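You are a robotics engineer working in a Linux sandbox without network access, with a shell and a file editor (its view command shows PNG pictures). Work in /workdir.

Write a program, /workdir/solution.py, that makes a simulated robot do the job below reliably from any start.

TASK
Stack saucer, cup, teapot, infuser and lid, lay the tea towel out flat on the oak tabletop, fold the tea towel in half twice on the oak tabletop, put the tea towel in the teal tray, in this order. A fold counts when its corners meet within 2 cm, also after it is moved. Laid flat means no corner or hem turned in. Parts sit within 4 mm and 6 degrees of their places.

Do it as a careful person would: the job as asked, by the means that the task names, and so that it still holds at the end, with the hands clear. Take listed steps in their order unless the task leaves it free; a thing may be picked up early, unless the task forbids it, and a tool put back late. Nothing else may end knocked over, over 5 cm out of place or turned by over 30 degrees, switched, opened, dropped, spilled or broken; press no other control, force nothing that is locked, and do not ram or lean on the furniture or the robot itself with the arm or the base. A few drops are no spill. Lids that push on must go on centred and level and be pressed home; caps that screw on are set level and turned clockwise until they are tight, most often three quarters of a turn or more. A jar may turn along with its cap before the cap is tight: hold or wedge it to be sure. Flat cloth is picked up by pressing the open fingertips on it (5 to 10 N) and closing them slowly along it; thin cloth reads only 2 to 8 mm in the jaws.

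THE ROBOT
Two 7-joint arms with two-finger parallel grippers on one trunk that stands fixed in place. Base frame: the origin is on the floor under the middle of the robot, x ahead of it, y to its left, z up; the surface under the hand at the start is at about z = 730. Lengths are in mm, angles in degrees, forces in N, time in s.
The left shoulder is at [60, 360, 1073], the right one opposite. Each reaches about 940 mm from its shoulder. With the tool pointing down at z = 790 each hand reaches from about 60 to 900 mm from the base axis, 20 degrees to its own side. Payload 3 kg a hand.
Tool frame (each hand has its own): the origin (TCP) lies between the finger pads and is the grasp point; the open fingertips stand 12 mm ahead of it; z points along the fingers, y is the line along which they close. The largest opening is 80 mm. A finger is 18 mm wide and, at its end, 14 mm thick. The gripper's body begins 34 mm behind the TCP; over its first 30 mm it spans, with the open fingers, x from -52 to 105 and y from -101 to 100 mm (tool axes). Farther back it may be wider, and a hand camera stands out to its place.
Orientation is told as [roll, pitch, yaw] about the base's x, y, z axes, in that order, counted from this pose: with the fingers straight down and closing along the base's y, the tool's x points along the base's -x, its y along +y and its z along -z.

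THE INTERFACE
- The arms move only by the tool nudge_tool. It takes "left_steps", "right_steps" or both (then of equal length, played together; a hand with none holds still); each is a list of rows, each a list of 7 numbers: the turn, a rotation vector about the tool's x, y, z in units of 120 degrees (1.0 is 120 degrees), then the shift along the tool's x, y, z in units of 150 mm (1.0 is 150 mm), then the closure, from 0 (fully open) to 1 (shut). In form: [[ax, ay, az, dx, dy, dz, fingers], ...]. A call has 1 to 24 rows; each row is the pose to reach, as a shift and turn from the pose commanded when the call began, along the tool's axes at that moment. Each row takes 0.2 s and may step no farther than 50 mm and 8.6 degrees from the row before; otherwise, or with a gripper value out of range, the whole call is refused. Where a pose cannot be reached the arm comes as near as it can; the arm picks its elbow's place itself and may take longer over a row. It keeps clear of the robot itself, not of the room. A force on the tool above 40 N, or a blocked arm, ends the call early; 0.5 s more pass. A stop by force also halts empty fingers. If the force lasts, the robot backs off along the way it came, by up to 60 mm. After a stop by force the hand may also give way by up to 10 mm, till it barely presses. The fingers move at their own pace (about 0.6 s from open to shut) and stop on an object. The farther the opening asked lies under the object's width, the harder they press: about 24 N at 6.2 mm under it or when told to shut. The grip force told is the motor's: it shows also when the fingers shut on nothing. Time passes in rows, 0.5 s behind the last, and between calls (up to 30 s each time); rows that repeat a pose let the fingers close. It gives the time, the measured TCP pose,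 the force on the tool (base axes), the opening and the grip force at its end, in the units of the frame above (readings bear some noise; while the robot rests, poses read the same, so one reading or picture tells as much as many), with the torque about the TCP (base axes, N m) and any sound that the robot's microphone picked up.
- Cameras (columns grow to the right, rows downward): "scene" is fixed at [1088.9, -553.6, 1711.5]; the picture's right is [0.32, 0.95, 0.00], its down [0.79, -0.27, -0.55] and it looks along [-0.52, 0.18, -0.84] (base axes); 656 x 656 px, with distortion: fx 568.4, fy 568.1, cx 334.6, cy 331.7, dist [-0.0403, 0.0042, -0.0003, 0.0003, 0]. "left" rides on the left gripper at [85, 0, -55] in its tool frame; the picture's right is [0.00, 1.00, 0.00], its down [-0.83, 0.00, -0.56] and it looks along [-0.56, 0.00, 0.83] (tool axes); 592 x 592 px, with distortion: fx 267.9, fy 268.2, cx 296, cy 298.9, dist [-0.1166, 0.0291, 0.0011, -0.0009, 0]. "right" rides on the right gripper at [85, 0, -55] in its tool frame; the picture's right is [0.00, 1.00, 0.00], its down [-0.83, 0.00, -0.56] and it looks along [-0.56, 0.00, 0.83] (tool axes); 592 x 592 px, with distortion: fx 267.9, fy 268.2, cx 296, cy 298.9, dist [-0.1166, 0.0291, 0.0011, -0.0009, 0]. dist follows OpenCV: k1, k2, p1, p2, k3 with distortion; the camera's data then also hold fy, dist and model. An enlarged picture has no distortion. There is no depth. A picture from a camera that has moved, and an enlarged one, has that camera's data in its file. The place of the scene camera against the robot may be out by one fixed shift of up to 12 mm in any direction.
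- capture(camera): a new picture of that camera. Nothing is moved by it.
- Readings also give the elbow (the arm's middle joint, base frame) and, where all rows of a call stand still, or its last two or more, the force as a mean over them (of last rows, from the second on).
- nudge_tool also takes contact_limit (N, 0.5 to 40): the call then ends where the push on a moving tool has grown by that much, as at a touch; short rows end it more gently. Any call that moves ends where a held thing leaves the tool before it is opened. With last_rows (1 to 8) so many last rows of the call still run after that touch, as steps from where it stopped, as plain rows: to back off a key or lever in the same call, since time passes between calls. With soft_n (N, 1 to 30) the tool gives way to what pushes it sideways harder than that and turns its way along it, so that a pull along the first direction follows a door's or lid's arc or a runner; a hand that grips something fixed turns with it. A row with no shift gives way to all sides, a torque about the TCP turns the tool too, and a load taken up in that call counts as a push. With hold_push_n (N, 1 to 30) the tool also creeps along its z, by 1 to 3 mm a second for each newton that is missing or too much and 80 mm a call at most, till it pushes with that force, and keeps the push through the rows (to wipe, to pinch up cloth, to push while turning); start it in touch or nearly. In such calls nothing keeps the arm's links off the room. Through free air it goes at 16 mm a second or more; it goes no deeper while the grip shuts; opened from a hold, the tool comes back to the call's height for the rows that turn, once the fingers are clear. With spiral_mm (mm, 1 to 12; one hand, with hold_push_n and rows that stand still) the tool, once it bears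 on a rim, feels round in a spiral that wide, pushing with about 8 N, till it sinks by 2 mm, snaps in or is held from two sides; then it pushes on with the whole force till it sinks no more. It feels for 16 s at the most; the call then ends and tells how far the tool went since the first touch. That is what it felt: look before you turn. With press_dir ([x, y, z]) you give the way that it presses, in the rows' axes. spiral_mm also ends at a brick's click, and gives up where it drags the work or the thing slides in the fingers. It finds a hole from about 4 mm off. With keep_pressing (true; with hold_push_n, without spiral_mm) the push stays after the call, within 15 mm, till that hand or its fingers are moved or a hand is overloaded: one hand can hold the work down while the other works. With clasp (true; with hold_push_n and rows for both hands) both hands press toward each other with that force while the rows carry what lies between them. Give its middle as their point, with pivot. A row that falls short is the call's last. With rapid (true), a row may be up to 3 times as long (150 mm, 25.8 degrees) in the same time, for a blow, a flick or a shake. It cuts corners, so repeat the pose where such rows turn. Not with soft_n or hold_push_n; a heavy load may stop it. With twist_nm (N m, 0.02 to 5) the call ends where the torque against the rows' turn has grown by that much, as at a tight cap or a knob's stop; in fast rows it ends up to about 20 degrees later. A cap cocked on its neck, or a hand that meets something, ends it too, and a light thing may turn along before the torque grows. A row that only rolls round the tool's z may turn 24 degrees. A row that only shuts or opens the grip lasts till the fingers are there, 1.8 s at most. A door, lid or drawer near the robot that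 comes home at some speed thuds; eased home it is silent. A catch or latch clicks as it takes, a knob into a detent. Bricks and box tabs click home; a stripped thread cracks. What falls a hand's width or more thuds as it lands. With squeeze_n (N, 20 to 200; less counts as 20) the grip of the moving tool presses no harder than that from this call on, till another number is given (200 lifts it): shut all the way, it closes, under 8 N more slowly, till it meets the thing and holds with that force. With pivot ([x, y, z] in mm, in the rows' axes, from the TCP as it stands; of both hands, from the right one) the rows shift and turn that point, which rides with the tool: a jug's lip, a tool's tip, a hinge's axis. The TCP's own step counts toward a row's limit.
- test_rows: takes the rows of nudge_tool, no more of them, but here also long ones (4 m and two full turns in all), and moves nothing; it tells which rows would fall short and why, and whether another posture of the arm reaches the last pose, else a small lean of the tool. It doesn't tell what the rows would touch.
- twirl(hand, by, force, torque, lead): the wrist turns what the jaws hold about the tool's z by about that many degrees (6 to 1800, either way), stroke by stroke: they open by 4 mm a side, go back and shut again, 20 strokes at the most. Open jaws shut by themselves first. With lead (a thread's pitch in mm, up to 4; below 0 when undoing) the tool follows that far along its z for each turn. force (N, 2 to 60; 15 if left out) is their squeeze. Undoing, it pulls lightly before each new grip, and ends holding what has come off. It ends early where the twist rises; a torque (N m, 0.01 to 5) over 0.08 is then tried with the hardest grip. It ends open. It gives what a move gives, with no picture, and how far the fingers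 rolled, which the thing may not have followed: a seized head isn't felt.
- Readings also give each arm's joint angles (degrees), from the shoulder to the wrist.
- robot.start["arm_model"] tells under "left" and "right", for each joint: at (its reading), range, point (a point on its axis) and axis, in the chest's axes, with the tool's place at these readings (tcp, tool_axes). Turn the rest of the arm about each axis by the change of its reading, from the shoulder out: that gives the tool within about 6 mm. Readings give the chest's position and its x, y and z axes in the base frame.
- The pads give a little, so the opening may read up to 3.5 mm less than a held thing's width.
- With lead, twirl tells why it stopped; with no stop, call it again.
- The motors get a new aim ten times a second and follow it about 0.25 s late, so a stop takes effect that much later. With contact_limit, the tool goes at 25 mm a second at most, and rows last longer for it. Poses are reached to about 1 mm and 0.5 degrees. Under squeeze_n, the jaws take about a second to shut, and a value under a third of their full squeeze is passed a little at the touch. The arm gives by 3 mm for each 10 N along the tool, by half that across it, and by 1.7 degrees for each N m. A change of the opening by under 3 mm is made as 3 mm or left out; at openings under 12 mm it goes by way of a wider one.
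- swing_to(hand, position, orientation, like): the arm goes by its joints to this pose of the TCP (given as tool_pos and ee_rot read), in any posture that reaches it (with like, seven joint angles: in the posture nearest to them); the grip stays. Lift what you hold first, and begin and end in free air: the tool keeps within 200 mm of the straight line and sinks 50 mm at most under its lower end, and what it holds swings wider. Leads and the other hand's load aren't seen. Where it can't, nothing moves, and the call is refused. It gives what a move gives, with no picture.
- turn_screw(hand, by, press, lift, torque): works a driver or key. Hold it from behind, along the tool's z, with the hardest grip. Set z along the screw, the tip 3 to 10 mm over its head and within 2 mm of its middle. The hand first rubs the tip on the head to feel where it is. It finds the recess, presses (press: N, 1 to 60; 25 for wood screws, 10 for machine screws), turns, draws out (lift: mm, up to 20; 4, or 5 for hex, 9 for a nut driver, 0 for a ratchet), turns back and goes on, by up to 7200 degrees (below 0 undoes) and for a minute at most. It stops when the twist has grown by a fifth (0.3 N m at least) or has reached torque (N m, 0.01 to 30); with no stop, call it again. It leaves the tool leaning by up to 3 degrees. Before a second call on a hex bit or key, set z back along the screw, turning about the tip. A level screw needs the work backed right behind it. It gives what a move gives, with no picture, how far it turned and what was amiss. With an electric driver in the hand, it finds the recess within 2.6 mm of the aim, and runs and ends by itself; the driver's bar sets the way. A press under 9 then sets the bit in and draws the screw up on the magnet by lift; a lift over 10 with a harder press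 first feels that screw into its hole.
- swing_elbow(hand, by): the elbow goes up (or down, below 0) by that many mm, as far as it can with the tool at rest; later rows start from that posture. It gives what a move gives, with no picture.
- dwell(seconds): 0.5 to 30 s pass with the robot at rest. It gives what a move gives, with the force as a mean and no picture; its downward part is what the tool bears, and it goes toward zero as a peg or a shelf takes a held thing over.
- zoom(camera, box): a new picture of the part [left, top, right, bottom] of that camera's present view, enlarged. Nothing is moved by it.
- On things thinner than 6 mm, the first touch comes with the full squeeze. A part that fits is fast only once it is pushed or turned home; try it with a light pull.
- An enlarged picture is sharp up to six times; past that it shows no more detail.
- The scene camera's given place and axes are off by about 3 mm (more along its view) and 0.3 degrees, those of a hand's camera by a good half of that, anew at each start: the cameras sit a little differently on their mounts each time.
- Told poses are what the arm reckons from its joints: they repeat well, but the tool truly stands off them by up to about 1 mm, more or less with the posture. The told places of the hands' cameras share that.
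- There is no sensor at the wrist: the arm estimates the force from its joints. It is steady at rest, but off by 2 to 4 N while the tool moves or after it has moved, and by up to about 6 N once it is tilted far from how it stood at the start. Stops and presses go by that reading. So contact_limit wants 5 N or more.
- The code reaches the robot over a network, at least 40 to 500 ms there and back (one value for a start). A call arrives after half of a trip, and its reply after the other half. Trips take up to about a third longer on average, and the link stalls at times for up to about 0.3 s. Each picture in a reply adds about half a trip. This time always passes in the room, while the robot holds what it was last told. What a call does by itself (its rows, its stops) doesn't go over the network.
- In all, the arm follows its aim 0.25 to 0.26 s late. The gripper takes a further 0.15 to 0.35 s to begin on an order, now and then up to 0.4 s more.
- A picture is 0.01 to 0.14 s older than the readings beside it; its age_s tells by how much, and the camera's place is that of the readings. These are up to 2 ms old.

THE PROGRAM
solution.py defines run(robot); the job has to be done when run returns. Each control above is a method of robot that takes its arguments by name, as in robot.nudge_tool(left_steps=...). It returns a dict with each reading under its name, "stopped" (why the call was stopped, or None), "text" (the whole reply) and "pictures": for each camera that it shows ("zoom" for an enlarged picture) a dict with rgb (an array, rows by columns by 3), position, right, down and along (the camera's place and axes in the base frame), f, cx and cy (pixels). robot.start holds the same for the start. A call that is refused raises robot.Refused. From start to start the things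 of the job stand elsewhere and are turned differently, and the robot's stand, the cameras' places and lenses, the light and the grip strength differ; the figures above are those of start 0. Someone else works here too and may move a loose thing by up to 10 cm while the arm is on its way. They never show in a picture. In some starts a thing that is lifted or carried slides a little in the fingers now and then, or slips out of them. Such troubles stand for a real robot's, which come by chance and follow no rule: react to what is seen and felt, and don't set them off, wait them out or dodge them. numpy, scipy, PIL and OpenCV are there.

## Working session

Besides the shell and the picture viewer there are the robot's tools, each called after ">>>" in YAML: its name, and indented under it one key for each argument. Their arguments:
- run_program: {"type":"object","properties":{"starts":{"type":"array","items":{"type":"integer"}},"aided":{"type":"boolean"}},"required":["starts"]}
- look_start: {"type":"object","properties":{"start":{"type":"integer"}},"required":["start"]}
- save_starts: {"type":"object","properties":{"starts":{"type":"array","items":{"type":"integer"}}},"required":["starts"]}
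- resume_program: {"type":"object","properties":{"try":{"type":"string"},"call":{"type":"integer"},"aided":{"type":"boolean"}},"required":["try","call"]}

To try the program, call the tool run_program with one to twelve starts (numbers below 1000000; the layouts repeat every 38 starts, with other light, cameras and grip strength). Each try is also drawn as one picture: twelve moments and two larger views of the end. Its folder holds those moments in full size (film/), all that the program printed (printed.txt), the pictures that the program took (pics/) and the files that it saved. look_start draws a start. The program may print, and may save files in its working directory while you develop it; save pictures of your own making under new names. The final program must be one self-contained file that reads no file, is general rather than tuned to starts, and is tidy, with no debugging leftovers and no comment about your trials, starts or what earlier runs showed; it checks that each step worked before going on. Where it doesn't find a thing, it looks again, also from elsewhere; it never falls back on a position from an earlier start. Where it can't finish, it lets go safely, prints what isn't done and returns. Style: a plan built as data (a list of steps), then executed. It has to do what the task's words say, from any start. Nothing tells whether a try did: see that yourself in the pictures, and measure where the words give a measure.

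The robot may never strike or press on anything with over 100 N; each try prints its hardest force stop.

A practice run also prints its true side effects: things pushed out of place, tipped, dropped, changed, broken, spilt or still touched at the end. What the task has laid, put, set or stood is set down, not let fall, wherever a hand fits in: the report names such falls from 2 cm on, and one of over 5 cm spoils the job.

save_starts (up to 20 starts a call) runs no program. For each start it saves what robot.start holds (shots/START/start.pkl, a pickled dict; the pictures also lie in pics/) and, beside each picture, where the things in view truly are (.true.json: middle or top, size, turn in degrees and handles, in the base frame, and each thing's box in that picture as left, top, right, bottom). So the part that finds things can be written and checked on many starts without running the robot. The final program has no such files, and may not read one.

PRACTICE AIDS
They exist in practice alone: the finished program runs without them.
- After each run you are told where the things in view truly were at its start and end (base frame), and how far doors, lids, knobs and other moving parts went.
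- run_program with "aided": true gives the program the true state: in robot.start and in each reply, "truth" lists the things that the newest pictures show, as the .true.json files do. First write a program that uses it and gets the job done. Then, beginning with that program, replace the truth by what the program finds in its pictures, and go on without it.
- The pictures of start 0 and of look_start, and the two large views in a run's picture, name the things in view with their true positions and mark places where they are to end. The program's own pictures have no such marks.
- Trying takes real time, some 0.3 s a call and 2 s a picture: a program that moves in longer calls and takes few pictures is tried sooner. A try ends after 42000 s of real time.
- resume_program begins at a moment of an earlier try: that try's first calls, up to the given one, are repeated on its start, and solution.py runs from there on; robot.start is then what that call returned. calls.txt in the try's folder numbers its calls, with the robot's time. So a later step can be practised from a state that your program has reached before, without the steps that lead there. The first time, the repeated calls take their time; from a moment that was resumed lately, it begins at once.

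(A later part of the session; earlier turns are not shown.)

```bash
cd /workdir; for s in 533 534 542 547 539 564 540 558; do echo "== $s"; grep -E "> (MISS|width|fold |tray )" runs/064_start$s/log.txt | sed 's/   > //; s/TRUE.*//' | cut -c1-170; done
```

```text
== 533
tray seen frame[641.2, -355.6] -1.6 frame[640.2, -354.5] -1.5
width 0.00 399.97
MISS hang [[-26,-132,36],[14,137,32],[35,130,34],[-23,-134,35]] f1 [4,23] max 274 top 231 w [3.1, 3.1] t 371.1
MISS brush [[-17,-141,8],[-3,132,1],[2,130,1],[18,-121,39]] f1 [51,6] max 273 top 184 w [3.1, 3.1] t 374.4
MISS down [[2,-134,28],[-4,135,3],[1,132,1],[0,-133,1]] f1 [27,6] max 269 top 29 w [3.1, 3.1] t 377.1
fold [-59.4, -62.0, 2.0] [-59.2, -61.6, 0.0] 15.31 [200.3, 278.9] [3.0, 3.7, 3.5, 1.8] 2.12 1.02 
MISS fold [[2,-134,28],[-3,135,3],[1,132,1],[0,-133,1]] f1 [27,6] max 269 top 28 w [] t 390.7
width 238.00 278.93
MISS pinch2 [[-4,-119,2],[-4,120,2],[6,129,1],[2,-130,1]] f1 [13,13] max 259 top 26 w [3.7, 2.2] t 418.6
MISS hang [[22,9,22],[29,-12,21],[-8,-39,1],[-43,42,1]] f1 [76,50] max 91 top 158 w [3.7, 2.2] t 421.2
MISS brush [[-19,43,1],[10,46,1],[57,-72,1],[-47,-17,1]] f1 [66,127] max 138 top 110 w [3.4, 2.2] t 425.2
MISS down [[3,48,1],[9,51,1],[49,-45,1],[-60,-53,1]] f1 [119,104] max 124 top 46 w [4.0, 2.2] t 427.1
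fold [-194.3, -81.3, 2.0] [-189.1, -85.1, 0.0] -179.78 [174.8, 199.7] [28.0, 37.5, 3.2, 1.5] 34.36 1.17 
MISS fold [[3,49,1],[9,51,1],[49,-45,1],[-60,-54,1]] f1 [120,104] max 124 top 44 w [] t 447.7
width 0.00 399.54
MISS hang [[8,-134,33],[-18,136,33],[-2,136,34],[11,-137,33]] f1 [4,16] max 274 top 231 w [3.1, 3.4] t 615.4
MISS brush [[-5,-136,1],[-1,139,1],[4,136,1],[2,-139,1]] f1 [8,6] max 278 top 183 w [3.1, 3.4] t 618.7
MISS down [[-4,-137,2],[-1,139,2],[5,137,1],[1,-139,1]] f1 [6,7] max 279 top 29 w [3.1, 3.4] t 621.5
fold [-101.6, -19.1, 2.0] [-101.6, -18.9, 0.0] -0.37 [200.9, 278.8] [4.3, 3.5, 1.4, 1.3] 2.83 1.02 
MISS fold [[-4,-136,2],[-1,140,2],[5,136,1],[1,-139,1]] f1 [6,7] max 279 top 14 w [] t 637.5
width 252.00 278.82
MISS pinch2 [[-3,-119,2],[-1,122,2],[4,120,1],[1,-122,1]] f1 [5,5] max 244 top 21 w [3.7, 4.0] t 659.9
MISS hang [[14,0,25],[-17,-2,20],[-10,3,18],[13,0,21]] f1 [4,9] max 31 top 162 w [3.7, 4.0] t 662.4
MISS brush [[16,-2,1],[-10,-1,1],[-8,3,1],[1,1,1]] f1 [15,4] max 26 top 118 w [3.7, 4.0] t 665.6
MISS down [[14,-3,1],[-11,0,1],[-8,4,1],[6,0,2]] f1 [9,5] max 25 top 34 w [3.7, 4.0] t 669.3
fold [-164.2, -54.9, 2.0] [-164.8, -54.8, 0.0] -89.44 [141.0, 199.7] [5.7, 1.2, 1.9, 2.7] 3.94 1.01 
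MISS fold [[11,-2,1],[-8,-1,1],[-7,2,1],[4,1,2]] f1 [8,3] max 19 top 21 w [] t 690.4
tray seen frame[641.0, -355.7] -1.6 frame[641.2, -355.6] -1.6
MISS slid [[10,-2,1],[-6,-1,2],[-6,2,1],[2,1,1]] f1 [8,3] max 16 top 26 w [] t 716.1
MISS scoop [[10,-14,1],[-9,33,5],[-4,-9,2],[4,-10,2]] f1 [7,42] max 51 top 27 w [6.8] t 734.0
MISS rim [[14,-19,2],[-15,45,1],[-4,-13,1],[4,-13,1]] f1 [11,59] max 70 top 129 w [6.8] t 736.8
MISS in [[9,-19,5],[-11,44,9],[-2,-11,6],[3,-14,6]] f1 [8,56] max 65 top 39 w [6.8] t 739.5
tray [-100.3, -62.5, 2.0] [101.9, 88.0, 2.0] 
MISS tray [[8,-16,5],[-6,36,11],[-3,-8,6],[2,-11,6]] f1 [8,44] max 53 top 33 w [] t 744.6
== 534
tray seen frame[785.2, -200.7] 46.9 frame[784.6, -199.9] 46.9
width 0.00 397.45
MISS hang [[-1,-136,34],[4,137,32],[1,137,34],[-5,-138,33]] f1 [4,3] max 275 top 232 w [3.1, 3.1] t 730.0
MISS brush [[6,-138,1],[4,139,1],[-4,136,1],[-6,-137,1]] f1 [12,9] max 277 top 185 w [3.1, 3.1] t 733.7
MISS down [[5,-138,1],[-1,139,1],[-3,137,3],[-2,-139,4]] f1 [7,4] max 277 top 30 w [3.1, 3.1] t 737.0
fold [-63.7, -23.1, 2.0] [-63.8, -22.8, 0.0] 0.72 [200.4, 278.1] [2.8, 4.2, 1.4, 2.0] 3.06 1.02 
MISS fold [[5,-138,1],[-1,139,1],[-3,137,3],[-2,-139,4]] f1 [7,4] max 277 top 14 w [] t 751.5
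width 184.00 278.12
MISS pinch2 [[5,-119,1],[0,122,1],[-3,116,3],[-2,-120,4]] f1 [7,7] max 241 top 22 w [3.6, 3.8] t 770.9
MISS hang [[6,1,19],[-10,2,17],[-13,-1,23],[16,-2,22]] f1 [11,7] max 29 top 161 w [3.6, 3.8] t 774.4
MISS brush [[0,3,1],[-7,2,2],[-5,-2,3],[13,-4,1]] f1 [15,4] max 20 top 114 w [3.6, 3.8] t 778.4
MISS down [[0,4,2],[-6,1,4],[-6,-1,6],[12,-4,1]] f1 [14,3] max 19 top 35 w [3.6, 3.8] t 780.7
fold [-136.9, -52.5, 2.0] [-137.3, -52.4, 0.0] -91.80 [143.0, 200.1] [5.4, 2.2, 1.9, 2.5] 3.66 1.03 
MISS fold [[0,3,2],[-7,2,4],[-6,0,6],[12,-5,1]] f1 [14,3] max 20 top 19 w [] t 795.5
tray seen frame[785.0, -200.2] 46.6 frame[785.2, -200.7] 46.9
MISS scoop [[-3,1,2],[-7,3,3],[2,2,12],[8,-7,1]] f1 [13,12] max 17 top 37 w [3.4] t 825.0
MISS rim [[-5,4,1],[-13,6,1],[15,-7,24],[4,-2,1]] f1 [11,38] max 38 top 135 w [3.4] t 828.1
MISS in [[-8,4,6],[-13,5,7],[23,-10,11],[-2,0,5]] f1 [7,39] max 39 top 47 w [3.4] t 831.3
tray [-110.2, -74.5, 2.0] [101.8, 78.2, 2.0] 
MISS tray [[-7,4,7],[-13,6,7],[21,-10,11],[-1,0,5]] f1 [7,38] max 37 top 31 w [] t 839.1
== 542
tray seen frame[823.9, -83.1] 46.1 frame[823.4, -83.8] 46.0
width 0.00 401.65
MISS hang [[-12,138,33],[-11,-135,33],[10,-133,33],[13,130,37]] f1 [27,21] max 272 top 232 w [3.4, 3.4] t 384.6
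MISS brush [[-14,139,1],[-3,-135,1],[3,-134,1],[14,130,1]] f1 [29,6] max 274 top 185 w [3.4, 3.4] t 388.3
MISS down [[-6,141,1],[-6,-133,3],[0,-134,1],[12,127,1]] f1 [23,7] max 275 top 30 w [3.4, 3.4] t 392.1
fold [-80.0, -18.8, 2.0] [-80.1, -18.7, 0.0] 0.62 [201.5, 278.8] [1.5, 7.2, 2.2, 1.5] 4.96 1.02 
MISS fold [[-6,141,1],[-6,-133,3],[0,-134,1],[12,127,1]] f1 [23,7] max 275 top 15 w [] t 406.4
width 228.00 278.81
MISS pinch2 [[-6,123,1],[-5,-116,3],[-1,-117,1],[12,110,1]] f1 [22,4] max 239 top 26 w [3.6, 3.9] t 431.1
MISS hang [[-25,0,26],[20,-8,30],[2,-4,19],[3,12,38]] f1 [33,22] max 46 top 161 w [3.6, 3.9] t 434.4
MISS brush [[-12,-2,1],[19,-11,1],[-9,-3,1],[3,16,4]] f1 [23,29] max 32 top 114 w [3.6, 3.9] t 438.3
MISS down [[-11,-1,3],[17,-11,1],[-9,-2,2],[3,14,4]] f1 [21,28] max 30 top 33 w [3.6, 3.9] t 441.3
fold [-165.6, -49.7, 2.0] [-165.3, -49.3, 0.0] -88.55 [145.7, 202.6] [8.5, 4.4, 2.1, 3.2] 5.66 1.06 
MISS fold [[-11,-2,3],[17,-11,1],[-9,-2,2],[3,14,4]] f1 [21,28] max 29 top 21 w [] t 456.8
tray seen frame[824.2, -83.1] 45.9 frame[823.9, -83.1] 46.1
MISS slid [[-10,-2,3],[16,-11,1],[-9,-1,2],[3,14,4]] f1 [21,27] max 28 top 21 w [] t 498.2
MISS scoop [[-3,1,7],[13,-13,1],[-12,-2,2],[1,14,4]] f1 [14,27] max 29 top 55 w [7.0] t 530.2
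MISS rim [[-4,-4,12],[13,5,10],[-5,-10,1],[-4,10,8]] f1 [15,25] max 24 top 134 w [3.1] t 533.5
MISS in [[-5,-4,10],[25,-3,5],[-15,-6,5],[-5,13,7]] f1 [17,40] max 40 top 57 w [3.1] t 536.6
tray [-83.0, -83.2, 2.0] [118.7, 76.1, 2.0] 
MISS tray [[-4,-4,10],[25,-3,5],[-15,-6,5],[-6,14,7]] f1 [19,40] max 40 top 48 w [] t 546.3
== 547
tray seen frame[536.6, -351.9] -3.7 frame[537.8, -349.7] -2.9
width 0.00 394.47
MISS hang [[0,135,29],[2,-137,31],[1,-136,32],[-4,138,31]] f1 [5,2] max 275 top 229 w [3.2, 3.2] t 379.9
MISS brush [[3,136,1],[6,-138,2],[-5,-136,1],[-3,137,1]] f1 [6,11] max 275 top 182 w [3.2, 3.2] t 384.4
MISS down [[1,137,1],[2,-140,3],[-2,-136,4],[-2,138,3]] f1 [4,6] max 278 top 26 w [3.2, 3.2] t 387.4
fold [-82.2, -37.9, 2.0] [-82.4, -38.0, 0.0] 0.41 [198.7, 278.1] [4.5, 4.5, 1.1, 2.2] 3.17 1.01 
MISS fold [[1,137,1],[2,-140,3],[-2,-136,4],[-2,138,3]] f1 [4,6] max 278 top 13 w [] t 404.0
width 192.00 278.07
MISS pinch2 [[-2,121,1],[5,-122,3],[2,-120,4],[-4,122,3]] f1 [3,4] max 244 top 22 w [3.8, 4.2] t 422.7
MISS hang [[0,8,17],[3,5,19],[-1,-24,24],[-3,11,21]] f1 [6,30] max 35 top 158 w [3.8, 4.2] t 426.0
MISS brush [[-8,1,1],[0,5,1],[18,-3,1],[-9,-2,2]] f1 [3,19] max 27 top 111 w [3.8, 3.8] t 430.7
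MISS down [[-7,1,2],[-3,4,1],[15,-3,1],[-6,-2,4]] f1 [4,19] max 22 top 31 w [3.8, 3.8] t 432.9
fold [58.6, -85.4, 2.0] [59.2, -84.6, 0.0] 2.99 [142.9, 204.2] [7.5, 8.4, 5.4, 7.3] 6.29 1.04 
MISS fold [[-1,-3,4],[-10,9,1],[7,2,1],[4,-7,4]] f1 [6,18] max 21 top 23 w [] t 449.9
tray seen frame[536.1, -353.5] -2.8 frame[536.6, -351.9] -3.7
MISS slid [[-1,-3,3],[-10,8,1],[7,2,1],[4,-7,4]] f1 [6,18] max 21 top 22 w [] t 476.4
MISS scoop [[-2,-4,4],[-11,7,1],[5,0,1],[8,-2,6]] f1 [10,18] max 21 top 30 w [6.1] t 494.8
MISS rim [[-3,-6,2],[-10,5,1],[6,-1,1],[7,2,10]] f1 [15,17] max 19 top 132 w [3.4] t 497.8
MISS in [[-4,-5,7],[-9,6,5],[2,0,5],[11,0,10]] f1 [17,13] max 22 top 40 w [3.4] t 500.9
tray [-107.5, -72.5, 2.0] [98.0, 78.6, 2.0] 
MISS tray [[-4,-4,7],[-9,5,5],[2,-1,5],[11,-1,10]] f1 [16,13] max 22 top 42 w [] t 508.1
== 539
tray seen frame[622.9, -300.2] -3.4 frame[622.2, -298.4] -3.1
width 0.00 396.12
MISS hang [[44,125,36],[-30,-135,30],[-38,-129,31],[24,139,30]] f1 [25,10] max 278 top 229 w [3.3, 3.3] t 493.5
MISS brush [[18,132,1],[-1,-136,1],[-5,-135,2],[-11,139,1]] f1 [30,4] max 275 top 182 w [3.3, 3.3] t 496.8
MISS down [[4,138,1],[1,-139,1],[-1,-138,3],[-4,139,3]] f1 [8,3] max 278 top 27 w [3.3, 3.3] t 499.5
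fold [-59.4, -41.5, 2.0] [-59.3, -41.5, 0.0] 15.42 [199.7, 276.5] [2.2, 1.3, 2.7, 1.6] 1.22 1.01 
MISS fold [[4,138,1],[1,-139,1],[-1,-137,3],[-4,139,4]] f1 [9,4] max 278 top 14 w [] t 512.3
width 186.00 276.51
MISS pinch2 [[3,121,1],[0,-123,1],[-1,-121,3],[-2,123,4]] f1 [7,3] max 245 top 23 w [4.0, 4.3] t 529.1
MISS hang [[4,6,22],[3,-9,23],[3,-22,28],[-10,25,22]] f1 [24,14] max 49 top 159 w [4.0, 4.3] t 531.6
MISS brush [[-9,4,1],[6,1,1],[16,-2,1],[-13,-3,1]] f1 [8,11] max 29 top 111 w [4.0, 4.3] t 535.5
MISS down [[-9,5,1],[9,0,2],[14,-3,1],[-13,-1,5]] f1 [8,6] max 27 top 31 w [4.0, 4.3] t 537.3
fold [81.2, -85.6, 2.0] [81.4, -85.5, 0.0] 4.17 [143.2, 202.1] [2.7, 4.0, 4.6, 3.9] 2.76 1.04 
MISS fold [[-5,3,1],[2,2,1],[7,0,1],[-5,-4,7]] f1 [9,5] max 14 top 22 w [] t 556.1
tray seen frame[624.3, -302.1] -3.2 frame[622.9, -300.2] -3.4
MISS slid [[-5,3,1],[3,2,1],[7,0,1],[-4,-4,6]] f1 [9,4] max 13 top 18 w [] t 579.4
MISS scoop [[-8,2,1],[-1,1,1],[5,-1,1],[4,-2,9]] f1 [14,6] max 14 top 27 w [3.6] t 591.6
MISS rim [[-8,-2,1],[1,0,2],[5,-2,1],[2,4,12]] f1 [15,4] max 15 top 131 w [3.3] t 594.4
MISS in [[-4,1,6],[-2,0,6],[-1,-2,5],[8,1,17]] f1 [16,2] max 16 top 36 w [3.3] t 597.1
tray [-99.4, -59.8, 2.0] [102.9, 87.5, 2.0] 
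MISS tray [[-5,2,7],[-2,0,6],[-1,-2,5],[8,0,17]] f1 [16,2] max 15 top 35 w [] t 602.0
== 564
tray seen frame[411.9, -655.1] 3.8 frame[414.4, -656.6] 3.9
width 0.00 394.04
MISS hang [[0,139,33],[13,-135,30],[-4,-138,31],[-9,134,33]] f1 [10,17] max 277 top 230 w [3.2, 3.5] t 397.8
MISS brush [[8,139,1],[1,-137,1],[-11,-137,1],[2,135,1]] f1 [7,12] max 276 top 183 w [3.2, 3.5] t 401.0
MISS down [[7,141,2],[-2,-137,1],[-6,-139,3],[0,135,2]] f1 [9,5] max 280 top 29 w [3.5, 3.5] t 404.5
fold [16.5, -20.9, 2.0] [16.6, -21.0, 0.0] -0.61 [200.4, 275.1] [4.4, 4.8, 2.9, 2.1] 3.15 1.01 
MISS fold [[7,141,3],[-2,-137,1],[-6,-139,3],[0,135,3]] f1 [9,5] max 280 top 16 w [] t 422.8
MISS slid [[4,139,6],[1,-136,1],[-2,-138,3],[-3,135,6]] f1 [8,5] max 277 top 15 w [] t 441.0
width 184.00 276.97
MISS pinch2 [[1,123,2],[3,-122,1],[-2,-118,2],[-2,117,2]] f1 [7,6] max 245 top 30 w [3.5, 4.5] t 467.1
MISS hang [[3,0,11],[-1,-2,9],[-4,0,24],[2,2,22]] f1 [11,15] max 15 top 160 w [3.5, 4.2] t 469.8
MISS brush [[-2,-3,1],[-10,-2,1],[-3,4,3],[15,1,1]] f1 [18,10] max 26 top 113 w [3.5, 4.2] t 473.3
MISS down [[-4,-3,2],[-8,-2,3],[-1,4,6],[13,1,1]] f1 [18,10] max 21 top 32 w [3.5, 4.5] t 475.2
fold [48.9, 9.2, 2.0] [48.5, 8.9, 0.0] 14.91 [143.5, 200.3] [3.5, 7.0, 4.1, 1.1] 4.42 1.03 
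MISS fold [[-4,-3,2],[-9,-1,3],[0,3,6],[13,1,1]] f1 [18,10] max 22 top 20 w [] t 492.1
tray seen frame[411.8, -650.7] 4.3 frame[411.9, -655.1] 3.8
MISS slid [[-4,-3,2],[-9,-1,3],[-1,3,6],[13,1,1]] f1 [18,10] max 22 top 19 w [] t 516.4
MISS scoop [[-5,-2,2],[-9,-1,3],[1,1,6],[12,2,1]] f1 [18,11] max 21 top 26 w [13.0] t 529.6
MISS rim [[-39,-5,1],[-43,-5,3],[25,-10,5],[57,20,2]] f1 [99,68] max 103 top 129 w [13.0] t 532.3
MISS in [[-27,-11,1],[-30,-14,6],[23,-5,27],[34,31,7]] f1 [74,58] max 78 top 45 w [13.0] t 535.2
tray [-101.5, -68.7, 2.0] [111.4, 116.8, 2.0] 
MISS tray [[-26,-12,1],[-29,-14,6],[22,-5,27],[33,31,7]] f1 [73,57] max 77 top 45 w [] t 540.3
width 0.00 393.64
MISS hang [[15,-142,32],[2,127,34],[-15,143,34],[-2,-128,29]] f1 [22,23] max 285 top 230 w [3.8, 3.2] t 1485.2
MISS brush [[9,-145,1],[10,131,2],[-7,143,2],[-12,-129,1]] f1 [26,20] max 287 top 183 w [3.8, 3.2] t 1487.7
MISS down [[3,-145,6],[3,132,2],[0,144,5],[-6,-131,4]] f1 [17,13] max 289 top 30 w [3.8, 3.5] t 1490.4
fold [11.8, -21.0, 2.0] [12.1, -21.0, 0.0] -0.16 [193.5, 280.5] [10.3, 3.5, 4.5, 4.2] 13.51 0.98 
MISS fold [[3,-145,6],[3,132,2],[-1,144,5],[-6,-131,4]] f1 [17,13] max 289 top 26 w [] t 1508.1
== 540
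tray seen frame[473.4, -713.4] 0.1 frame[474.9, -714.3] -0.0
width 0.00 398.24
MISS hang [[42,135,34],[-53,-116,32],[-34,-138,28],[45,120,34]] f1 [15,29] max 283 top 232 w [3.2, 3.5] t 1017.5
MISS brush [[-6,137,2],[-8,-130,9],[-3,-139,1],[18,132,1]] f1 [24,13] max 276 top 186 w [3.2, 3.5] t 1021.6
MISS down [[-2,142,4],[-1,-132,12],[-1,-141,1],[4,132,1]] f1 [12,14] max 282 top 29 w [3.2, 3.5] t 1025.2
fold [-61.7, -22.6, 2.0] [-61.7, -22.5, 0.0] 14.67 [200.2, 280.3] [6.7, 3.1, 2.5, 2.8] 4.80 1.02 
MISS fold [[-2,142,4],[-1,-132,12],[-1,-142,1],[4,132,1]] f1 [12,15] max 283 top 14 w [] t 1043.9
MISS slid [[2,141,3],[-5,-131,11],[-5,-140,1],[8,131,1]] f1 [12,13] max 281 top 13 w [] t 1065.6
width 240.00 278.82
MISS pinch2 [[0,123,4],[-6,-118,10],[-4,-132,1],[10,126,1]] f1 [11,17] max 258 top 23 w [2.3, 2.3] t 1086.0
MISS hang [[10,44,20],[-24,35,30],[-75,4,1],[88,-84,1]] f1 [151,66] max 185 top 160 w [2.0, 2.3] t 1090.6
MISS brush [[20,89,1],[13,85,8],[-92,-46,1],[58,-129,1]] f1 [221,168] max 221 top 113 w [2.0, 2.3] t 1094.3
MISS down [[29,86,1],[18,79,9],[-64,-43,4],[17,-122,1]] f1 [208,148] max 208 top 36 w [2.0, 2.3] t 1098.0
fold [-192.9, -47.6, 2.0] [-183.2, -53.4, 0.0] -164.80 [197.2, 222.9] [12.8, 80.2, 26.5, 12.0] 66.29 1.39 
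MISS fold [[29,86,1],[18,79,10],[-65,-43,3],[17,-123,1]] f1 [209,148] max 209 top 36 w [] t 1119.9
width 0.00 398.64
== 558
tray seen frame[435.0, -348.2] 0.2 frame[435.3, -347.9] 0.3
width 0.00 394.55
MISS hang [[-108,70,1],[-31,-97,48],[-12,-72,36],[152,100,4]] f1 [262,34] max 272 top 227 w [4.0, 2.9] t 357.3
MISS brush [[-65,69,1],[-55,-27,4],[-44,-48,2],[163,6,4]] f1 [237,24] max 236 top 178 w [4.0, 2.9] t 359.9
MISS down [[-118,83,1],[7,-52,3],[5,-58,1],[105,28,1]] f1 [230,7] max 229 top 60 w [4.0, 3.1] t 362.8
fold [-38.2, -102.3, 2.0] [-46.5, -96.0, 0.0] -50.72 [239.7, 160.4] [5.6, 36.7, 28.9, 21.5] 51.40 0.70 
MISS fold [[-118,83,1],[7,-52,3],[6,-58,1],[105,28,1]] f1 [230,6] max 229 top 56 w [] t 382.6
```

```bash
cd /workdir; for s in 532 536 540 564 558 561; do echo "== $s"; grep -n "STOP" runs/064_start$s/log.txt | grep -v -E "touch|left the tool|grown" | cut -c1-330 | head -12; done; grep -A22 Traceback runs/064_start558/log.txt | tail -30 | grep -E "File|Error"
```

```text
== 532
35:#30 nudge_tool R[6] [429.2, -170.0, 780.9] [5.1, -0.1, 90.2] F[-1.0, -1.6, 0.3] w5.1/40 t=42.3 real=2 STOP stopped in row 6 (right hand): the force on the tool changed by as much as was asked; the commanded pose now lies on the row's line, as far along as the tool got
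69:#52 nudge_tool R[4] [608.5, -93.0, 811.5] [0.1, -0.1, 135.0] F[-0.6, -0.4, 1.2] w62.0/0 t=73.8 real=1 STOP stopped in row 4 (right hand): the force on the tool changed by as much as was asked; the commanded pose now lies on the row's line, as far along as the tool got
75:#58 nudge_tool R[5] [387.8, -170.2, 861.2] [-0.3, -0.1, 41.9] F[-0.1, -0.6, 0.0] w52.5/40 t=84.5 real=3 STOP stopped in row 5 (right hand): the force on the tool changed by as much as was asked; the commanded pose now lies on the row's line, as far along as the tool got
112:#83 nudge_tool R[12] [389.4, -171.0, 865.1] [0.0, 0.0, 165.3] F[0.3, -0.4, 0.6] w52.1/40 t=119.5 real=4 STOP stopped in row 12 (right hand): the force on the tool changed by as much as was asked; the commanded pose now lies on the row's line, as far along as the tool got
153:#113 nudge_tool L[5] [390.0, -171.3, 884.1] [0.3, -0.1, -74.7] F[-0.7, -0.3, 0.9] w14.5/40 t=168.0 real=3 STOP stopped in row 5 (left hand): the force on the tool changed by as much as was asked; the commanded pose now lies on the row's line, as far along as the tool got
210:#156 nudge_tool L[7] [361.7, -274.9, 1006.0] [0.0, -0.4, -75.1] F[0.8, -4.9, -0.7] w1.9/40 R[7] [478.1, -698.6, 1005.1] [-0.1, 0.1, 105.1] F[-2.0, 2.7, 0.3] w2.4/40 t=234.9 real=13 STOP stopped in row 7 (left hand): the force on the tool changed by as much as was asked; the commanded pose now lies on the row's line, as far a
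233:#174 nudge_tool L[6] [652.0, -331.9, 1151.8] [54.4, 1.1, -145.9] F[-1.5, -2.6, 1.0] w1.9/40 R[6] [653.7, -580.5, 1155.2] [-0.6, -8.9, 95.0] F[-0.5, 2.4, 0.9] w2.5/15 t=270.4 real=8 STOP stopped in row 4 (left hand): the force on the tool changed by as much as was asked; the commanded pose now lies on the row's line, as far a
397:#278 nudge_tool L[8] [555.1, -294.3, 1006.0] [6.0, -14.5, -75.7] F[0.2, -3.8, 0.0] w1.8/39 R[8] [664.0, -696.8, 1002.9] [0.0, -0.5, 105.6] F[-1.5, 3.3, 0.3] w2.6/11 t=364.8 real=7 STOP stopped in row 6 (left hand): the force on the tool changed by as much as was asked; the commanded pose now lies on the row's line, as far al
421:#297 nudge_tool L[5] [650.6, -313.2, 1153.6] [48.6, 20.5, -159.8] F[-1.6, -2.0, -0.4] w1.8/40 R[5] [653.5, -574.6, 1155.7] [-0.9, -4.4, 101.8] F[0.5, 2.8, 0.6] w2.8/17 t=402.1 real=5 STOP stopped in row 4 (right hand): the force on the tool changed by as much as was asked; the commanded pose now lies on the row's line, as fa
459:#326 nudge_tool L[13] [317.4, -325.5, 744.4] [0.1, -0.1, -89.1] F[-1.7, -0.34, 4.2] w42.0/0 R[13] [321.8, -577.2, 744.1] [0.0, 0.2, 88.5] F[-0.65, 0.09, 6.28] w41.8/0 t=455.8 real=3 STOP stopped in row 5 (right hand): the force on the tool passed its limit at 50 N (the readings are from after the stop); the commanded pose is
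478:#342 nudge_tool L[13] [316.8, -324.3, 744.6] [0.2, -0.5, -89.3] F[-1.33, 0.25, 6.86] w32.9/0 R[13] [322.5, -575.3, 744.9] [0.0, 0.3, 88.7] F[-1.01, -0.45, 5.91] w32.8/0 t=484.8 real=5 STOP stopped in row 8 (right hand): the force on the tool passed its limit at 73 N (the readings are from after the stop); the commanded pose 
497:#358 nudge_tool L[13] [316.2, -323.9, 744.6] [0.0, -0.3, -86.6] F[-0.83, 0.6, 5.76] w36.0/0 R[13] [317.3, -575.1, 744.1] [0.0, 0.2, 88.2] F[-0.26, -0.13, 5.03] w36.7/0 t=513.2 real=4 STOP stopped in row 7 (right hand): the force on the tool passed its limit at 56 N (the readings are from after the stop); the commanded pose i
== 536
36:#31 nudge_tool R[6] [476.5, -169.6, 781.7] [5.0, 0.0, 89.7] F[1.1, -0.6, 0.1] w5.2/26 t=53.6 real=3 STOP stopped in row 6 (right hand): the force on the tool changed by as much as was asked; the commanded pose now lies on the row's line, as far along as the tool got
70:#53 nudge_tool R[4] [656.9, -92.3, 811.2] [-0.3, 0.1, 120.2] F[-1.2, -2.7, 1.8] w61.6/0 t=87.6 real=2 STOP stopped in row 4 (right hand): the force on the tool changed by as much as was asked; the commanded pose now lies on the row's line, as far along as the tool got
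76:#59 nudge_tool R[5] [441.6, -170.7, 861.5] [0.1, 0.5, 33.3] F[-1.0, -1.6, -1.4] w52.0/26 t=99.2 real=3 STOP stopped in row 5 (right hand): the force on the tool changed by as much as was asked; the commanded pose now lies on the row's line, as far along as the tool got
113:#84 nudge_tool R[12] [439.7, -171.5, 865.9] [-0.3, -9.8, 164.7] F[2.3, -0.8, 0.9] w52.3/26 t=138.4 real=4 STOP stopped in row 12 (right hand): the force on the tool changed by as much as was asked; the commanded pose now lies on the row's line, as far along as the tool got
154:#114 nudge_tool L[5] [443.1, -173.2, 884.4] [0.1, -0.1, -89.9] F[-1.8, -3.6, 1.8] w14.8/26 t=191.8 real=3 STOP stopped in row 5 (left hand): the force on the tool changed by as much as was asked; the commanded pose now lies on the row's line, as far along as the tool got
211:#157 nudge_tool L[8] [410.4, -283.7, 1005.8] [0.4, -1.6, -75.4] F[0.4, -5.0, -0.2] w1.8/26 R[8] [519.6, -693.6, 1002.4] [0.1, -0.4, 104.6] F[0.4, 1.8, -0.2] w2.1/26 t=270.1 real=9 STOP stopped in row 6 (right hand): the force on the tool changed by as much as was asked; the commanded pose now lies on the row's line, as far a
234:#175 nudge_tool L[6] [685.5, -309.5, 1152.3] [37.9, -45.4, -102.7] F[-5.3, -5.0, 0.5] w1.8/26 R[6] [683.5, -542.8, 1156.5] [-7.1, -8.6, 128.2] F[0.8, 2.2, 0.1] w2.3/26 t=303.9 real=7 STOP stopped in row 4 (left hand): the force on the tool changed by as much as was asked; the commanded pose now lies on the row's line, as far
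247:#182 nudge_tool L[5] [696.3, -306.3, 1156.8] [-62.4, -2.9, 35.1] F[-5.2, -4.6, -1.0] w1.8/26 R[5] [697.4, -524.4, 1154.5] [-1.6, -9.5, 97.9] F[1.4, 1.5, 1.1] w2.3/25 t=319.5 real=4 STOP stopped in row 2 (right hand): the force on the tool changed by as much as was asked; the commanded pose now lies on the row's line, as far 
260:#189 nudge_tool L[6] [683.8, -309.5, 1153.5] [50.5, 26.4, -163.3] F[-1.4, -5.3, -0.2] w1.8/26 R[6] [685.8, -547.5, 1155.4] [-1.1, -8.2, 98.5] F[-0.6, 3.7, -1.6] w2.3/26 t=336.5 real=6 STOP stopped in row 4 (left hand): the force on the tool changed by as much as was asked; the commanded pose now lies on the row's line, as fa
323:#232 nudge_tool L[6] [675.0, -309.9, 1155.5] [53.0, 15.8, -156.6] F[-3.8, -2.2, 1.0] w1.8/26 R[6] [674.1, -542.5, 1155.3] [-1.5, -11.1, 98.3] F[-0.2, 0.0, -0.8] w2.6/26 t=420.8 real=6 STOP stopped in row 4 (right hand): the force on the tool changed by as much as was asked; the commanded pose now lies on the row's line, as f
359:#259 nudge_tool L[3] [527.9, -319.6, 755.3] [-0.1, -19.9, -88.3] F[-2.9, 0.8, 0.4] w49.7/0 R[3] [532.9, -549.3, 750.0] [0.0, 9.8, 92.0] F[1.8, -0.7, -0.9] w49.9/0 t=472.8 real=2 STOP stopped in row 3 (left hand): the arm was blocked (hand on something outside); the commanded pose is now the measured one the left wrist leant 
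360:#260 nudge_tool L[14] [532.5, -324.0, 754.9] [0.5, -20.7, -88.4] F[-3.17, 1.26, 0.52] w49.7/0 t=474.5 real=4 STOP stopped in row 5 (left hand): the arm was blocked (hand on something outside); the commanded pose is now the measured one the left wrist leant on something, up to 46 N hardest press of base, trunk or arm so far: 
== 540
35:#30 nudge_tool R[6] [422.9, -178.2, 781.5] [5.1, 0.0, 90.0] F[0.6, -0.6, 0.3] w5.2/38 t=53.1 real=3 STOP stopped in row 6 (right hand): the force on the tool changed by as much as was asked; the commanded pose now lies on the row's line, as far along as the tool got
69:#52 nudge_tool R[4] [601.7, -98.1, 811.7] [-0.3, 0.2, 135.1] F[0.6, 1.2, 1.9] w61.8/0 t=92.9 real=4 STOP stopped in row 4 (right hand): the force on the tool changed by as much as was asked; the commanded pose now lies on the row's line, as far along as the tool got
75:#58 nudge_tool R[5] [379.7, -180.3, 861.6] [0.2, 0.1, 44.0] F[0.0, 0.7, -1.0] w52.5/37 t=105.8 real=3 STOP stopped in row 5 (right hand): the force on the tool changed by as much as was asked; the commanded pose now lies on the row's line, as far along as the tool got
112:#83 nudge_tool R[12] [378.7, -181.6, 865.3] [0.2, 0.0, 165.0] F[-0.4, 2.8, 2.2] w51.9/38 t=150.7 real=9 STOP stopped in row 12 (right hand): the force on the tool changed by as much as was asked; the commanded pose now lies on the row's line, as far along as the tool got
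153:#113 nudge_tool L[5] [380.9, -181.7, 883.2] [0.0, 0.0, -90.0] F[-1.6, 0.4, 1.8] w14.8/38 t=210.9 real=3 STOP stopped in row 5 (left hand): the force on the tool changed by as much as was asked; the commanded pose now lies on the row's line, as far along as the tool got
282:#211 nudge_tool L[8] [360.0, -264.7, 1004.5] [0.1, -0.1, -75.1] F[0.8, -2.9, 0.0] w2.0/38 R[8] [479.7, -712.9, 1004.5] [0.1, -0.5, 104.7] F[-1.5, 2.6, 0.8] w2.0/38 t=387.5 real=13 STOP stopped in row 8 (left hand): the force on the tool changed by as much as was asked; the commanded pose now lies on the row's line, as far al
405:#303 nudge_tool L[5] [649.5, -328.7, 1156.9] [52.5, 7.8, -149.2] F[2.0, -4.0, -2.6] w2.0/38 R[5] [651.3, -591.2, 1155.3] [-1.2, -4.6, 103.9] F[-0.1, 2.2, 0.3] w2.6/7 t=569.9 real=6 STOP stopped in row 4 (right hand): the force on the tool changed by as much as was asked; the commanded pose now lies on the row's line, as far 
443:#332 nudge_tool L[13] [310.5, -334.2, 743.9] [-0.1, -0.2, -70.4] F[0.33, 0.09, 0.76] w42.3/0 R[13] [321.8, -584.6, 744.3] [-0.1, -0.2, 88.8] F[-1.18, 0.5, 7.56] w42.0/0 t=635.4 real=4 STOP stopped in row 4 (right hand): the force on the tool passed its limit at 57 N (the readings are from after the stop); the commanded pose 
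462:#348 nudge_tool L[13] [314.3, -333.1, 744.1] [-0.1, -0.4, -68.1] F[-0.05, 0.76, 7.27] w28.7/0 R[13] [324.2, -582.9, 744.7] [-0.1, 0.2, 88.5] F[-1.04, 1.16, 7.35] w29.0/0 t=669.5 real=8 STOP stopped in row 9 (right hand): the force on the tool passed its limit at 61 N (the readings are from after the stop); the commanded pose
481:#364 nudge_tool L[13] [315.8, -333.8, 743.8] [-0.1, -0.2, -72.0] F[0.95, 0.57, 3.29] w42.0/0 R[13] [324.2, -584.3, 744.3] [0.0, 0.1, 86.9] F[-1.06, 1.32, 5.79] w42.0/0 t=704.4 real=4 STOP stopped in row 5 (right hand): the force on the tool passed its limit at 49 N (the readings are from after the stop); the commanded pose i
500:#380 nudge_tool L[13] [314.4, -334.2, 744.0] [0.0, -0.3, -71.9] F[0.34, 2.79, 6.44] w36.5/0 R[13] [323.6, -584.5, 745.1] [-0.1, 0.0, 87.6] F[-0.44, 0.58, 6.42] w36.0/0 t=739.0 real=5 STOP stopped in row 7 (right hand): the force on the tool passed its limit at 55 N (the readings are from after the stop); the commanded pose i
519:#396 nudge_tool L[13] [313.7, -334.2, 743.9] [-0.1, 0.0, -73.0] F[0.06, 1.94, 4.5] w41.8/0 R[13] [317.7, -580.8, 744.8] [-0.1, 0.1, 87.1] F[-0.27, 1.85, 5.5] w42.0/0 t=774.7 real=4 STOP stopped in row 5 (right hand): the force on the tool passed its limit at 67 N (the readings are from after the stop); the commanded pose is 
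== 564
35:#30 nudge_tool R[6] [323.0, -90.5, 781.2] [5.3, 0.1, 180.0] F[-0.5, 0.7, 1.4] w5.5/20 t=44.1 real=2 STOP stopped in row 6 (right hand): the force on the tool changed by as much as was asked; the commanded pose now lies on the row's line, as far along as the tool got
69:#52 nudge_tool R[4] [543.0, 3.4, 813.1] [-0.5, 0.0, -179.9] F[0.7, 1.4, -0.6] w62.0/0 t=74.3 real=2 STOP stopped in row 4 (right hand): the force on the tool changed by as much as was asked; the commanded pose now lies on the row's line, as far along as the tool got
75:#58 nudge_tool R[5] [322.8, -135.0, 861.7] [-0.1, -0.2, -8.8] F[-0.3, -1.2, -3.5] w52.5/21 t=88.3 real=3 STOP stopped in row 5 (right hand): the force on the tool changed by as much as was asked; the commanded pose now lies on the row's line, as far along as the tool got
147:#111 nudge_tool R[12] [318.5, -137.0, 867.2] [-0.1, -20.2, -164.8] F[0.2, 0.5, -0.6] w51.0/20 t=157.3 real=5 STOP stopped in row 12 (right hand): the force on the tool changed by as much as was asked; the commanded pose now lies on the row's line, as far along as the tool got
188:#141 nudge_tool L[5] [321.2, -138.6, 885.9] [-0.2, -0.2, -89.9] F[-0.5, -0.1, 1.6] w15.0/21 t=206.8 real=3 STOP stopped in row 5 (left hand): the force on the tool changed by as much as was asked; the commanded pose now lies on the row's line, as far along as the tool got
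269:#202 nudge_tool L[7] [317.2, -217.3, 1005.2] [0.1, 0.1, -89.7] F[-0.5, -3.1, -0.4] w2.0/21 R[7] [320.0, -686.6, 1003.6] [0.1, -0.3, 90.4] F[0.3, 3.9, -0.4] w2.0/21 t=303.4 real=10 STOP stopped in row 7 (left hand): the force on the tool changed by as much as was asked; the commanded pose now lies on the row's line, as far al
296:#222 nudge_tool L[6] [633.4, -318.3, 1154.8] [48.4, -14.8, -134.2] F[-1.3, 2.3, -0.8] w2.0/21 R[6] [633.6, -558.2, 1156.7] [-0.7, -9.9, 92.9] F[-0.3, 0.6, -0.2] w2.2/22 t=333.6 real=5 STOP stopped in row 4 (left hand): the force on the tool changed by as much as was asked; the commanded pose now lies on the row's line, as fa
562:#421 nudge_tool L[5] [619.7, -305.6, 1153.2] [37.9, -0.7, -143.6] F[-0.7, 0.8, -0.9] w2.0/21 R[5] [623.2, -563.4, 1155.1] [-1.0, -4.4, 104.9] F[-0.9, 0.6, -0.7] w2.5/21 t=649.2 real=6 STOP stopped in row 4 (left hand): the force on the tool changed by as much as was asked; the commanded pose now lies on the row's line, as fa
590:#431 nudge_tool L[5] [632.7, -308.3, 1155.0] [-36.5, 25.9, 57.7] F[-1.9, -1.6, -2.7] w1.8/21 R[5] [634.8, -536.2, 1155.6] [-14.8, -3.9, 165.7] F[-0.3, 3.9, -1.1] w2.5/20 t=666.1 real=3 STOP stopped in row 2 (left hand): the force on the tool changed by as much as was asked; the commanded pose now lies on the row's line, as f
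666:#479 nudge_tool L[7] [676.5, -287.3, 1013.1] [31.0, -27.9, -97.8] F[-1.4, -1.3, -1.0] w2.0/21 R[7] [682.3, -768.5, 1003.7] [0.2, -0.3, 90.1] F[-1.9, 1.0, -2.3] w2.0/21 t=756.5 real=7 STOP stopped in row 7 (left hand): the force on the tool changed by as much as was asked; the commanded pose now lies on the row's line, as far
703:#501 nudge_tool L[5] [608.7, -268.9, 1154.9] [19.3, 21.1, 170.2] F[-1.3, -2.0, -1.4] w2.2/21 R[5] [607.9, -526.7, 1155.0] [-0.7, -3.6, 101.1] F[0.5, 3.0, 1.2] w2.5/21 t=786.3 real=4 STOP stopped in row 4 (left hand): the force on the tool changed by as much as was asked; the commanded pose now lies on the row's line, as far 
763:#542 nudge_tool L[5] [610.1, -275.0, 1154.3] [30.1, 1.4, -143.6] F[-1.1, -1.3, -0.8] w2.0/21 R[5] [608.9, -547.5, 1155.1] [-0.6, -2.3, 101.7] F[-1.3, 1.9, 0.7] w2.5/21 t=860.6 real=6 STOP stopped in row 5 (left hand): the force on the tool changed by as much as was asked; the commanded pose now lies on the row's line, as far
== 558
37:#33 nudge_tool L[6] [373.6, 182.4, 781.5] [-4.9, 0.0, -90.0] F[-1.9, -0.7, -1.0] w5.1/39 t=52.0 real=3 STOP stopped in row 6 (left hand): the force on the tool changed by as much as was asked; the commanded pose now lies on the row's line, as far along as the tool got
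71:#55 nudge_tool L[4] [555.5, 252.2, 811.7] [0.2, 9.8, -120.2] F[-3.9, -0.8, 1.2] w62.0/0 t=84.1 real=2 STOP stopped in row 4 (left hand): the force on the tool changed by as much as was asked; the commanded pose now lies on the row's line, as far along as the tool got
77:#61 nudge_tool L[5] [330.1, 181.0, 862.2] [0.1, 10.4, -28.0] F[-0.4, -0.8, -1.5] w52.1/39 t=95.1 real=3 STOP stopped in row 5 (left hand): the force on the tool changed by as much as was asked; the commanded pose now lies on the row's line, as far along as the tool got
114:#86 nudge_tool L[12] [329.1, 181.4, 866.4] [-0.1, -10.0, -179.6] F[-0.3, -0.1, 3.5] w50.6/39 t=133.0 real=5 STOP stopped in row 12 (left hand): the force on the tool changed by as much as was asked; the commanded pose now lies on the row's line, as far along as the tool got
154:#115 nudge_tool R[5] [330.3, 181.7, 882.3] [0.1, 0.1, -149.9] F[1.4, -0.6, 2.9] w14.7/39 t=183.4 real=3 STOP stopped in row 5 (right hand): the force on the tool changed by as much as was asked; the commanded pose now lies on the row's line, as far along as the tool got
210:#157 nudge_tool L[8] [418.9, 162.0, 1005.9] [-0.3, -0.1, -90.1] F[-1.8, -5.6, -2.4] w2.2/39 R[8] [416.4, -266.1, 1005.4] [0.4, 0.2, 90.1] F[1.0, 3.0, -0.2] w2.2/39 t=254.3 real=13 STOP stopped in row 7 (left hand): the force on the tool changed by as much as was asked; the commanded pose now lies on the row's line, as far al
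242:#183 nudge_tool L[6] [610.9, 12.1, 1154.7] [-5.2, -12.1, -68.1] F[-2.3, -3.9, 0.1] w2.4/19 R[6] [610.0, -213.3, 1155.2] [13.1, 1.9, -7.4] F[0.5, 1.2, 0.2] w2.2/39 t=306.3 real=6 STOP stopped in row 3 (left hand): the force on the tool changed by as much as was asked; the commanded pose now lies on the row's line, as far alon
278:#210 nudge_tool L[14] [440.8, 28.2, 744.1] [0.0, 0.2, -90.3] F[-2.41, 0.13, 6.98] w42.7/0 R[14] [437.2, -201.1, 744.0] [0.2, 0.1, 89.9] F[-0.55, -1.46, 6.85] w46.9/0 t=349.4 real=5 STOP stopped in row 7 (right hand): the force on the tool passed its limit at 53 N (the readings are from after the stop); the commanded pose is 
315:#235 nudge_tool R[13] [356.8, -99.5, 744.0] [0.3, -0.1, -43.8] F[-0.51, -1.03, 7.1] w24.0/0 t=391.2 real=8 STOP stopped in row 10 (right hand): the force on the tool passed its limit at 52 N (the readings are from after the stop); the commanded pose is now the measured one stops so far: 2, the hardest at 53 N
346:#257 nudge_tool L[6] [418.1, 134.6, 1005.3] [0.0, -0.1, -90.2] F[-2.2, -4.2, -1.8] w2.0/39 R[6] [417.9, -317.8, 1005.7] [0.1, 0.0, 90.0] F[-1.9, 1.1, 0.9] w2.2/39 t=432.0 real=10 STOP stopped in row 6 (left hand): the force on the tool changed by as much as was asked; the commanded pose now lies on the row's line, as far alo
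403:#280 nudge_tool R[3] [548.5, -62.2, 744.9] [-1.0, -9.2, 80.1] F[0.4, 0.4, 1.7] w80.1/0 t=475.5 real=4 STOP stopped in row 3 (right hand): the force on the tool passed its limit at 50 N (the readings are from after the stop); the commanded pose is now the measured one stops so far: 3, the hardest at 53 N
== 561
36:#31 nudge_tool R[6] [399.9, 139.7, 780.8] [5.5, 0.2, 135.2] F[-0.9, 0.6, -1.5] w5.1/42 t=51.6 real=3 STOP stopped in row 6 (right hand): the force on the tool changed by as much as was asked; the commanded pose now lies on the row's line, as far along as the tool got
72:#56 nudge_tool L[4] [540.4, 391.2, 810.2] [1.7, -5.5, -150.0] F[0.1, 1.9, -0.3] w62.0/0 t=97.2 real=2 STOP stopped in row 4 (left hand): the force on the tool changed by as much as was asked; the commanded pose now lies on the row's line, as far along as the tool got
101:#77 nudge_tool L[4] [539.9, 396.1, 809.7] [-1.3, 4.2, 29.8] F[0.1, 1.1, 0.6] w61.6/0 t=130.4 real=2 STOP stopped in row 4 (left hand): the force on the tool changed by as much as was asked; the commanded pose now lies on the row's line, as far along as the tool got
108:#84 nudge_tool L[5] [370.5, 107.3, 861.9] [0.0, -0.2, 147.3] F[0.1, 2.0, -2.6] w51.5/42 t=148.4 real=3 STOP stopped in row 5 (left hand): the force on the tool changed by as much as was asked; the commanded pose now lies on the row's line, as far along as the tool got
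145:#109 nudge_tool L[12] [367.7, 106.5, 867.6] [0.1, 19.7, -75.2] F[0.2, 1.5, 1.2] w51.5/40 t=187.7 real=4 STOP stopped in row 12 (left hand): the force on the tool changed by as much as was asked; the commanded pose now lies on the row's line, as far along as the tool got
184:#137 nudge_tool R[5] [369.8, 108.3, 882.3] [0.4, -0.3, -14.9] F[0.5, 0.7, -0.2] w14.8/42 t=239.6 real=3 STOP stopped in row 5 (right hand): the force on the tool changed by as much as was asked; the commanded pose now lies on the row's line, as far along as the tool got
277:#207 nudge_tool L[7] [425.4, 35.2, 1003.9] [0.0, 0.1, -59.8] F[1.5, 0.7, -0.7] w2.0/42 R[7] [651.2, -352.3, 1004.2] [0.0, -0.3, 120.3] F[-1.3, 2.9, -0.7] w2.7/42 t=361.2 real=10 STOP stopped in row 7 (left hand): the force on the tool changed by as much as was asked; the commanded pose now lies on the row's line, as far alon
356:#265 nudge_tool L[6] [663.9, 182.4, 1154.9] [0.3, -0.2, -27.1] F[1.1, 0.3, -0.5] w2.3/42 R[6] [820.3, 29.5, 1154.7] [-34.2, -1.0, 116.1] F[-0.9, 5.7, -0.1] w2.0/42 t=468.6 real=5 STOP stopped in row 3 (left hand): the force on the tool changed by as much as was asked; the commanded pose now lies on the row's line, as far alo
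405:#303 nudge_tool L[5] [628.6, 185.0, 1155.0] [-0.4, -5.0, -41.3] F[1.8, 0.0, -1.3] w2.3/42 R[5] [805.9, 11.9, 1154.4] [-14.1, 24.6, -174.2] F[-2.5, 4.7, -0.7] w2.0/42 t=545.9 real=5 STOP stopped in row 3 (left hand): the force on the tool changed by as much as was asked; the commanded pose now lies on the row's line, as far a
476:#357 nudge_tool L[7] [450.7, 215.5, 1005.2] [0.2, 0.0, -74.9] F[1.3, -2.7, -2.1] w2.3/42 R[7] [576.1, -240.4, 1003.4] [-0.2, 0.1, 105.2] F[-2.0, 5.3, -0.5] w2.0/41 t=651.0 real=9 STOP stopped in row 7 (left hand): the force on the tool changed by as much as was asked; the commanded pose now lies on the row's line, as far alo
  File "solution.py", line 1522, in reachable
  File "solution.py", line 2465, in run
  File "solution.py", line 2349, in run
  File "solution.py", line 2090, in lay_flat
  File "solution.py", line 2059, in open_out
  File "solution.py", line 2038, in take_short_edge
  File "solution.py", line 1906, in take_next_corner
  File "solution.py", line 1884, in make_room
  File "solution.py", line 1465, in choose
ValueError: min() iterable argument is empty
```

```bash
cd /workdir; grep -h -E "MISS pinch2|MISS hang" runs/06[13]_start*/log.txt | grep -A1 pinch2 | grep -v "^--" | sed 's/   > //' | cut -c1-150
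```

```text
MISS pinch2 [[1,120,5],[-4,-119,2],[-1,-121,1],[4,121,1]] f1 [5,4] max 242 w [6.8, 6.1] t 238.0
MISS hang [[4,-34,57],[-6,27,70],[-3,32,61],[6,-26,49]] f1 [11,11] max 66 w [6.1, 6.5] t 240.9
MISS pinch2 [[-2,-116,2],[-2,117,2],[1,116,1],[2,-117,1]] f1 [5,4] max 235 top 22 w [3.9, 4.3] t 289.9
MISS hang [[-2,-10,22],[-1,12,24],[2,7,19],[1,-9,18]] f1 [5,8] max 22 top 158 w [3.9, 4.3] t 293.9
MISS pinch2 [[-3,119,3],[-1,-113,4],[3,-121,1],[1,115,1]] f1 [5,10] max 240 top 26 w [8.0, 5.3] t 477.8
MISS hang [[18,-1,22],[-13,4,30],[-13,4,21],[8,-6,19]] f1 [11,9] max 31 top 159 w [4.6, 5.3] t 481.7
```

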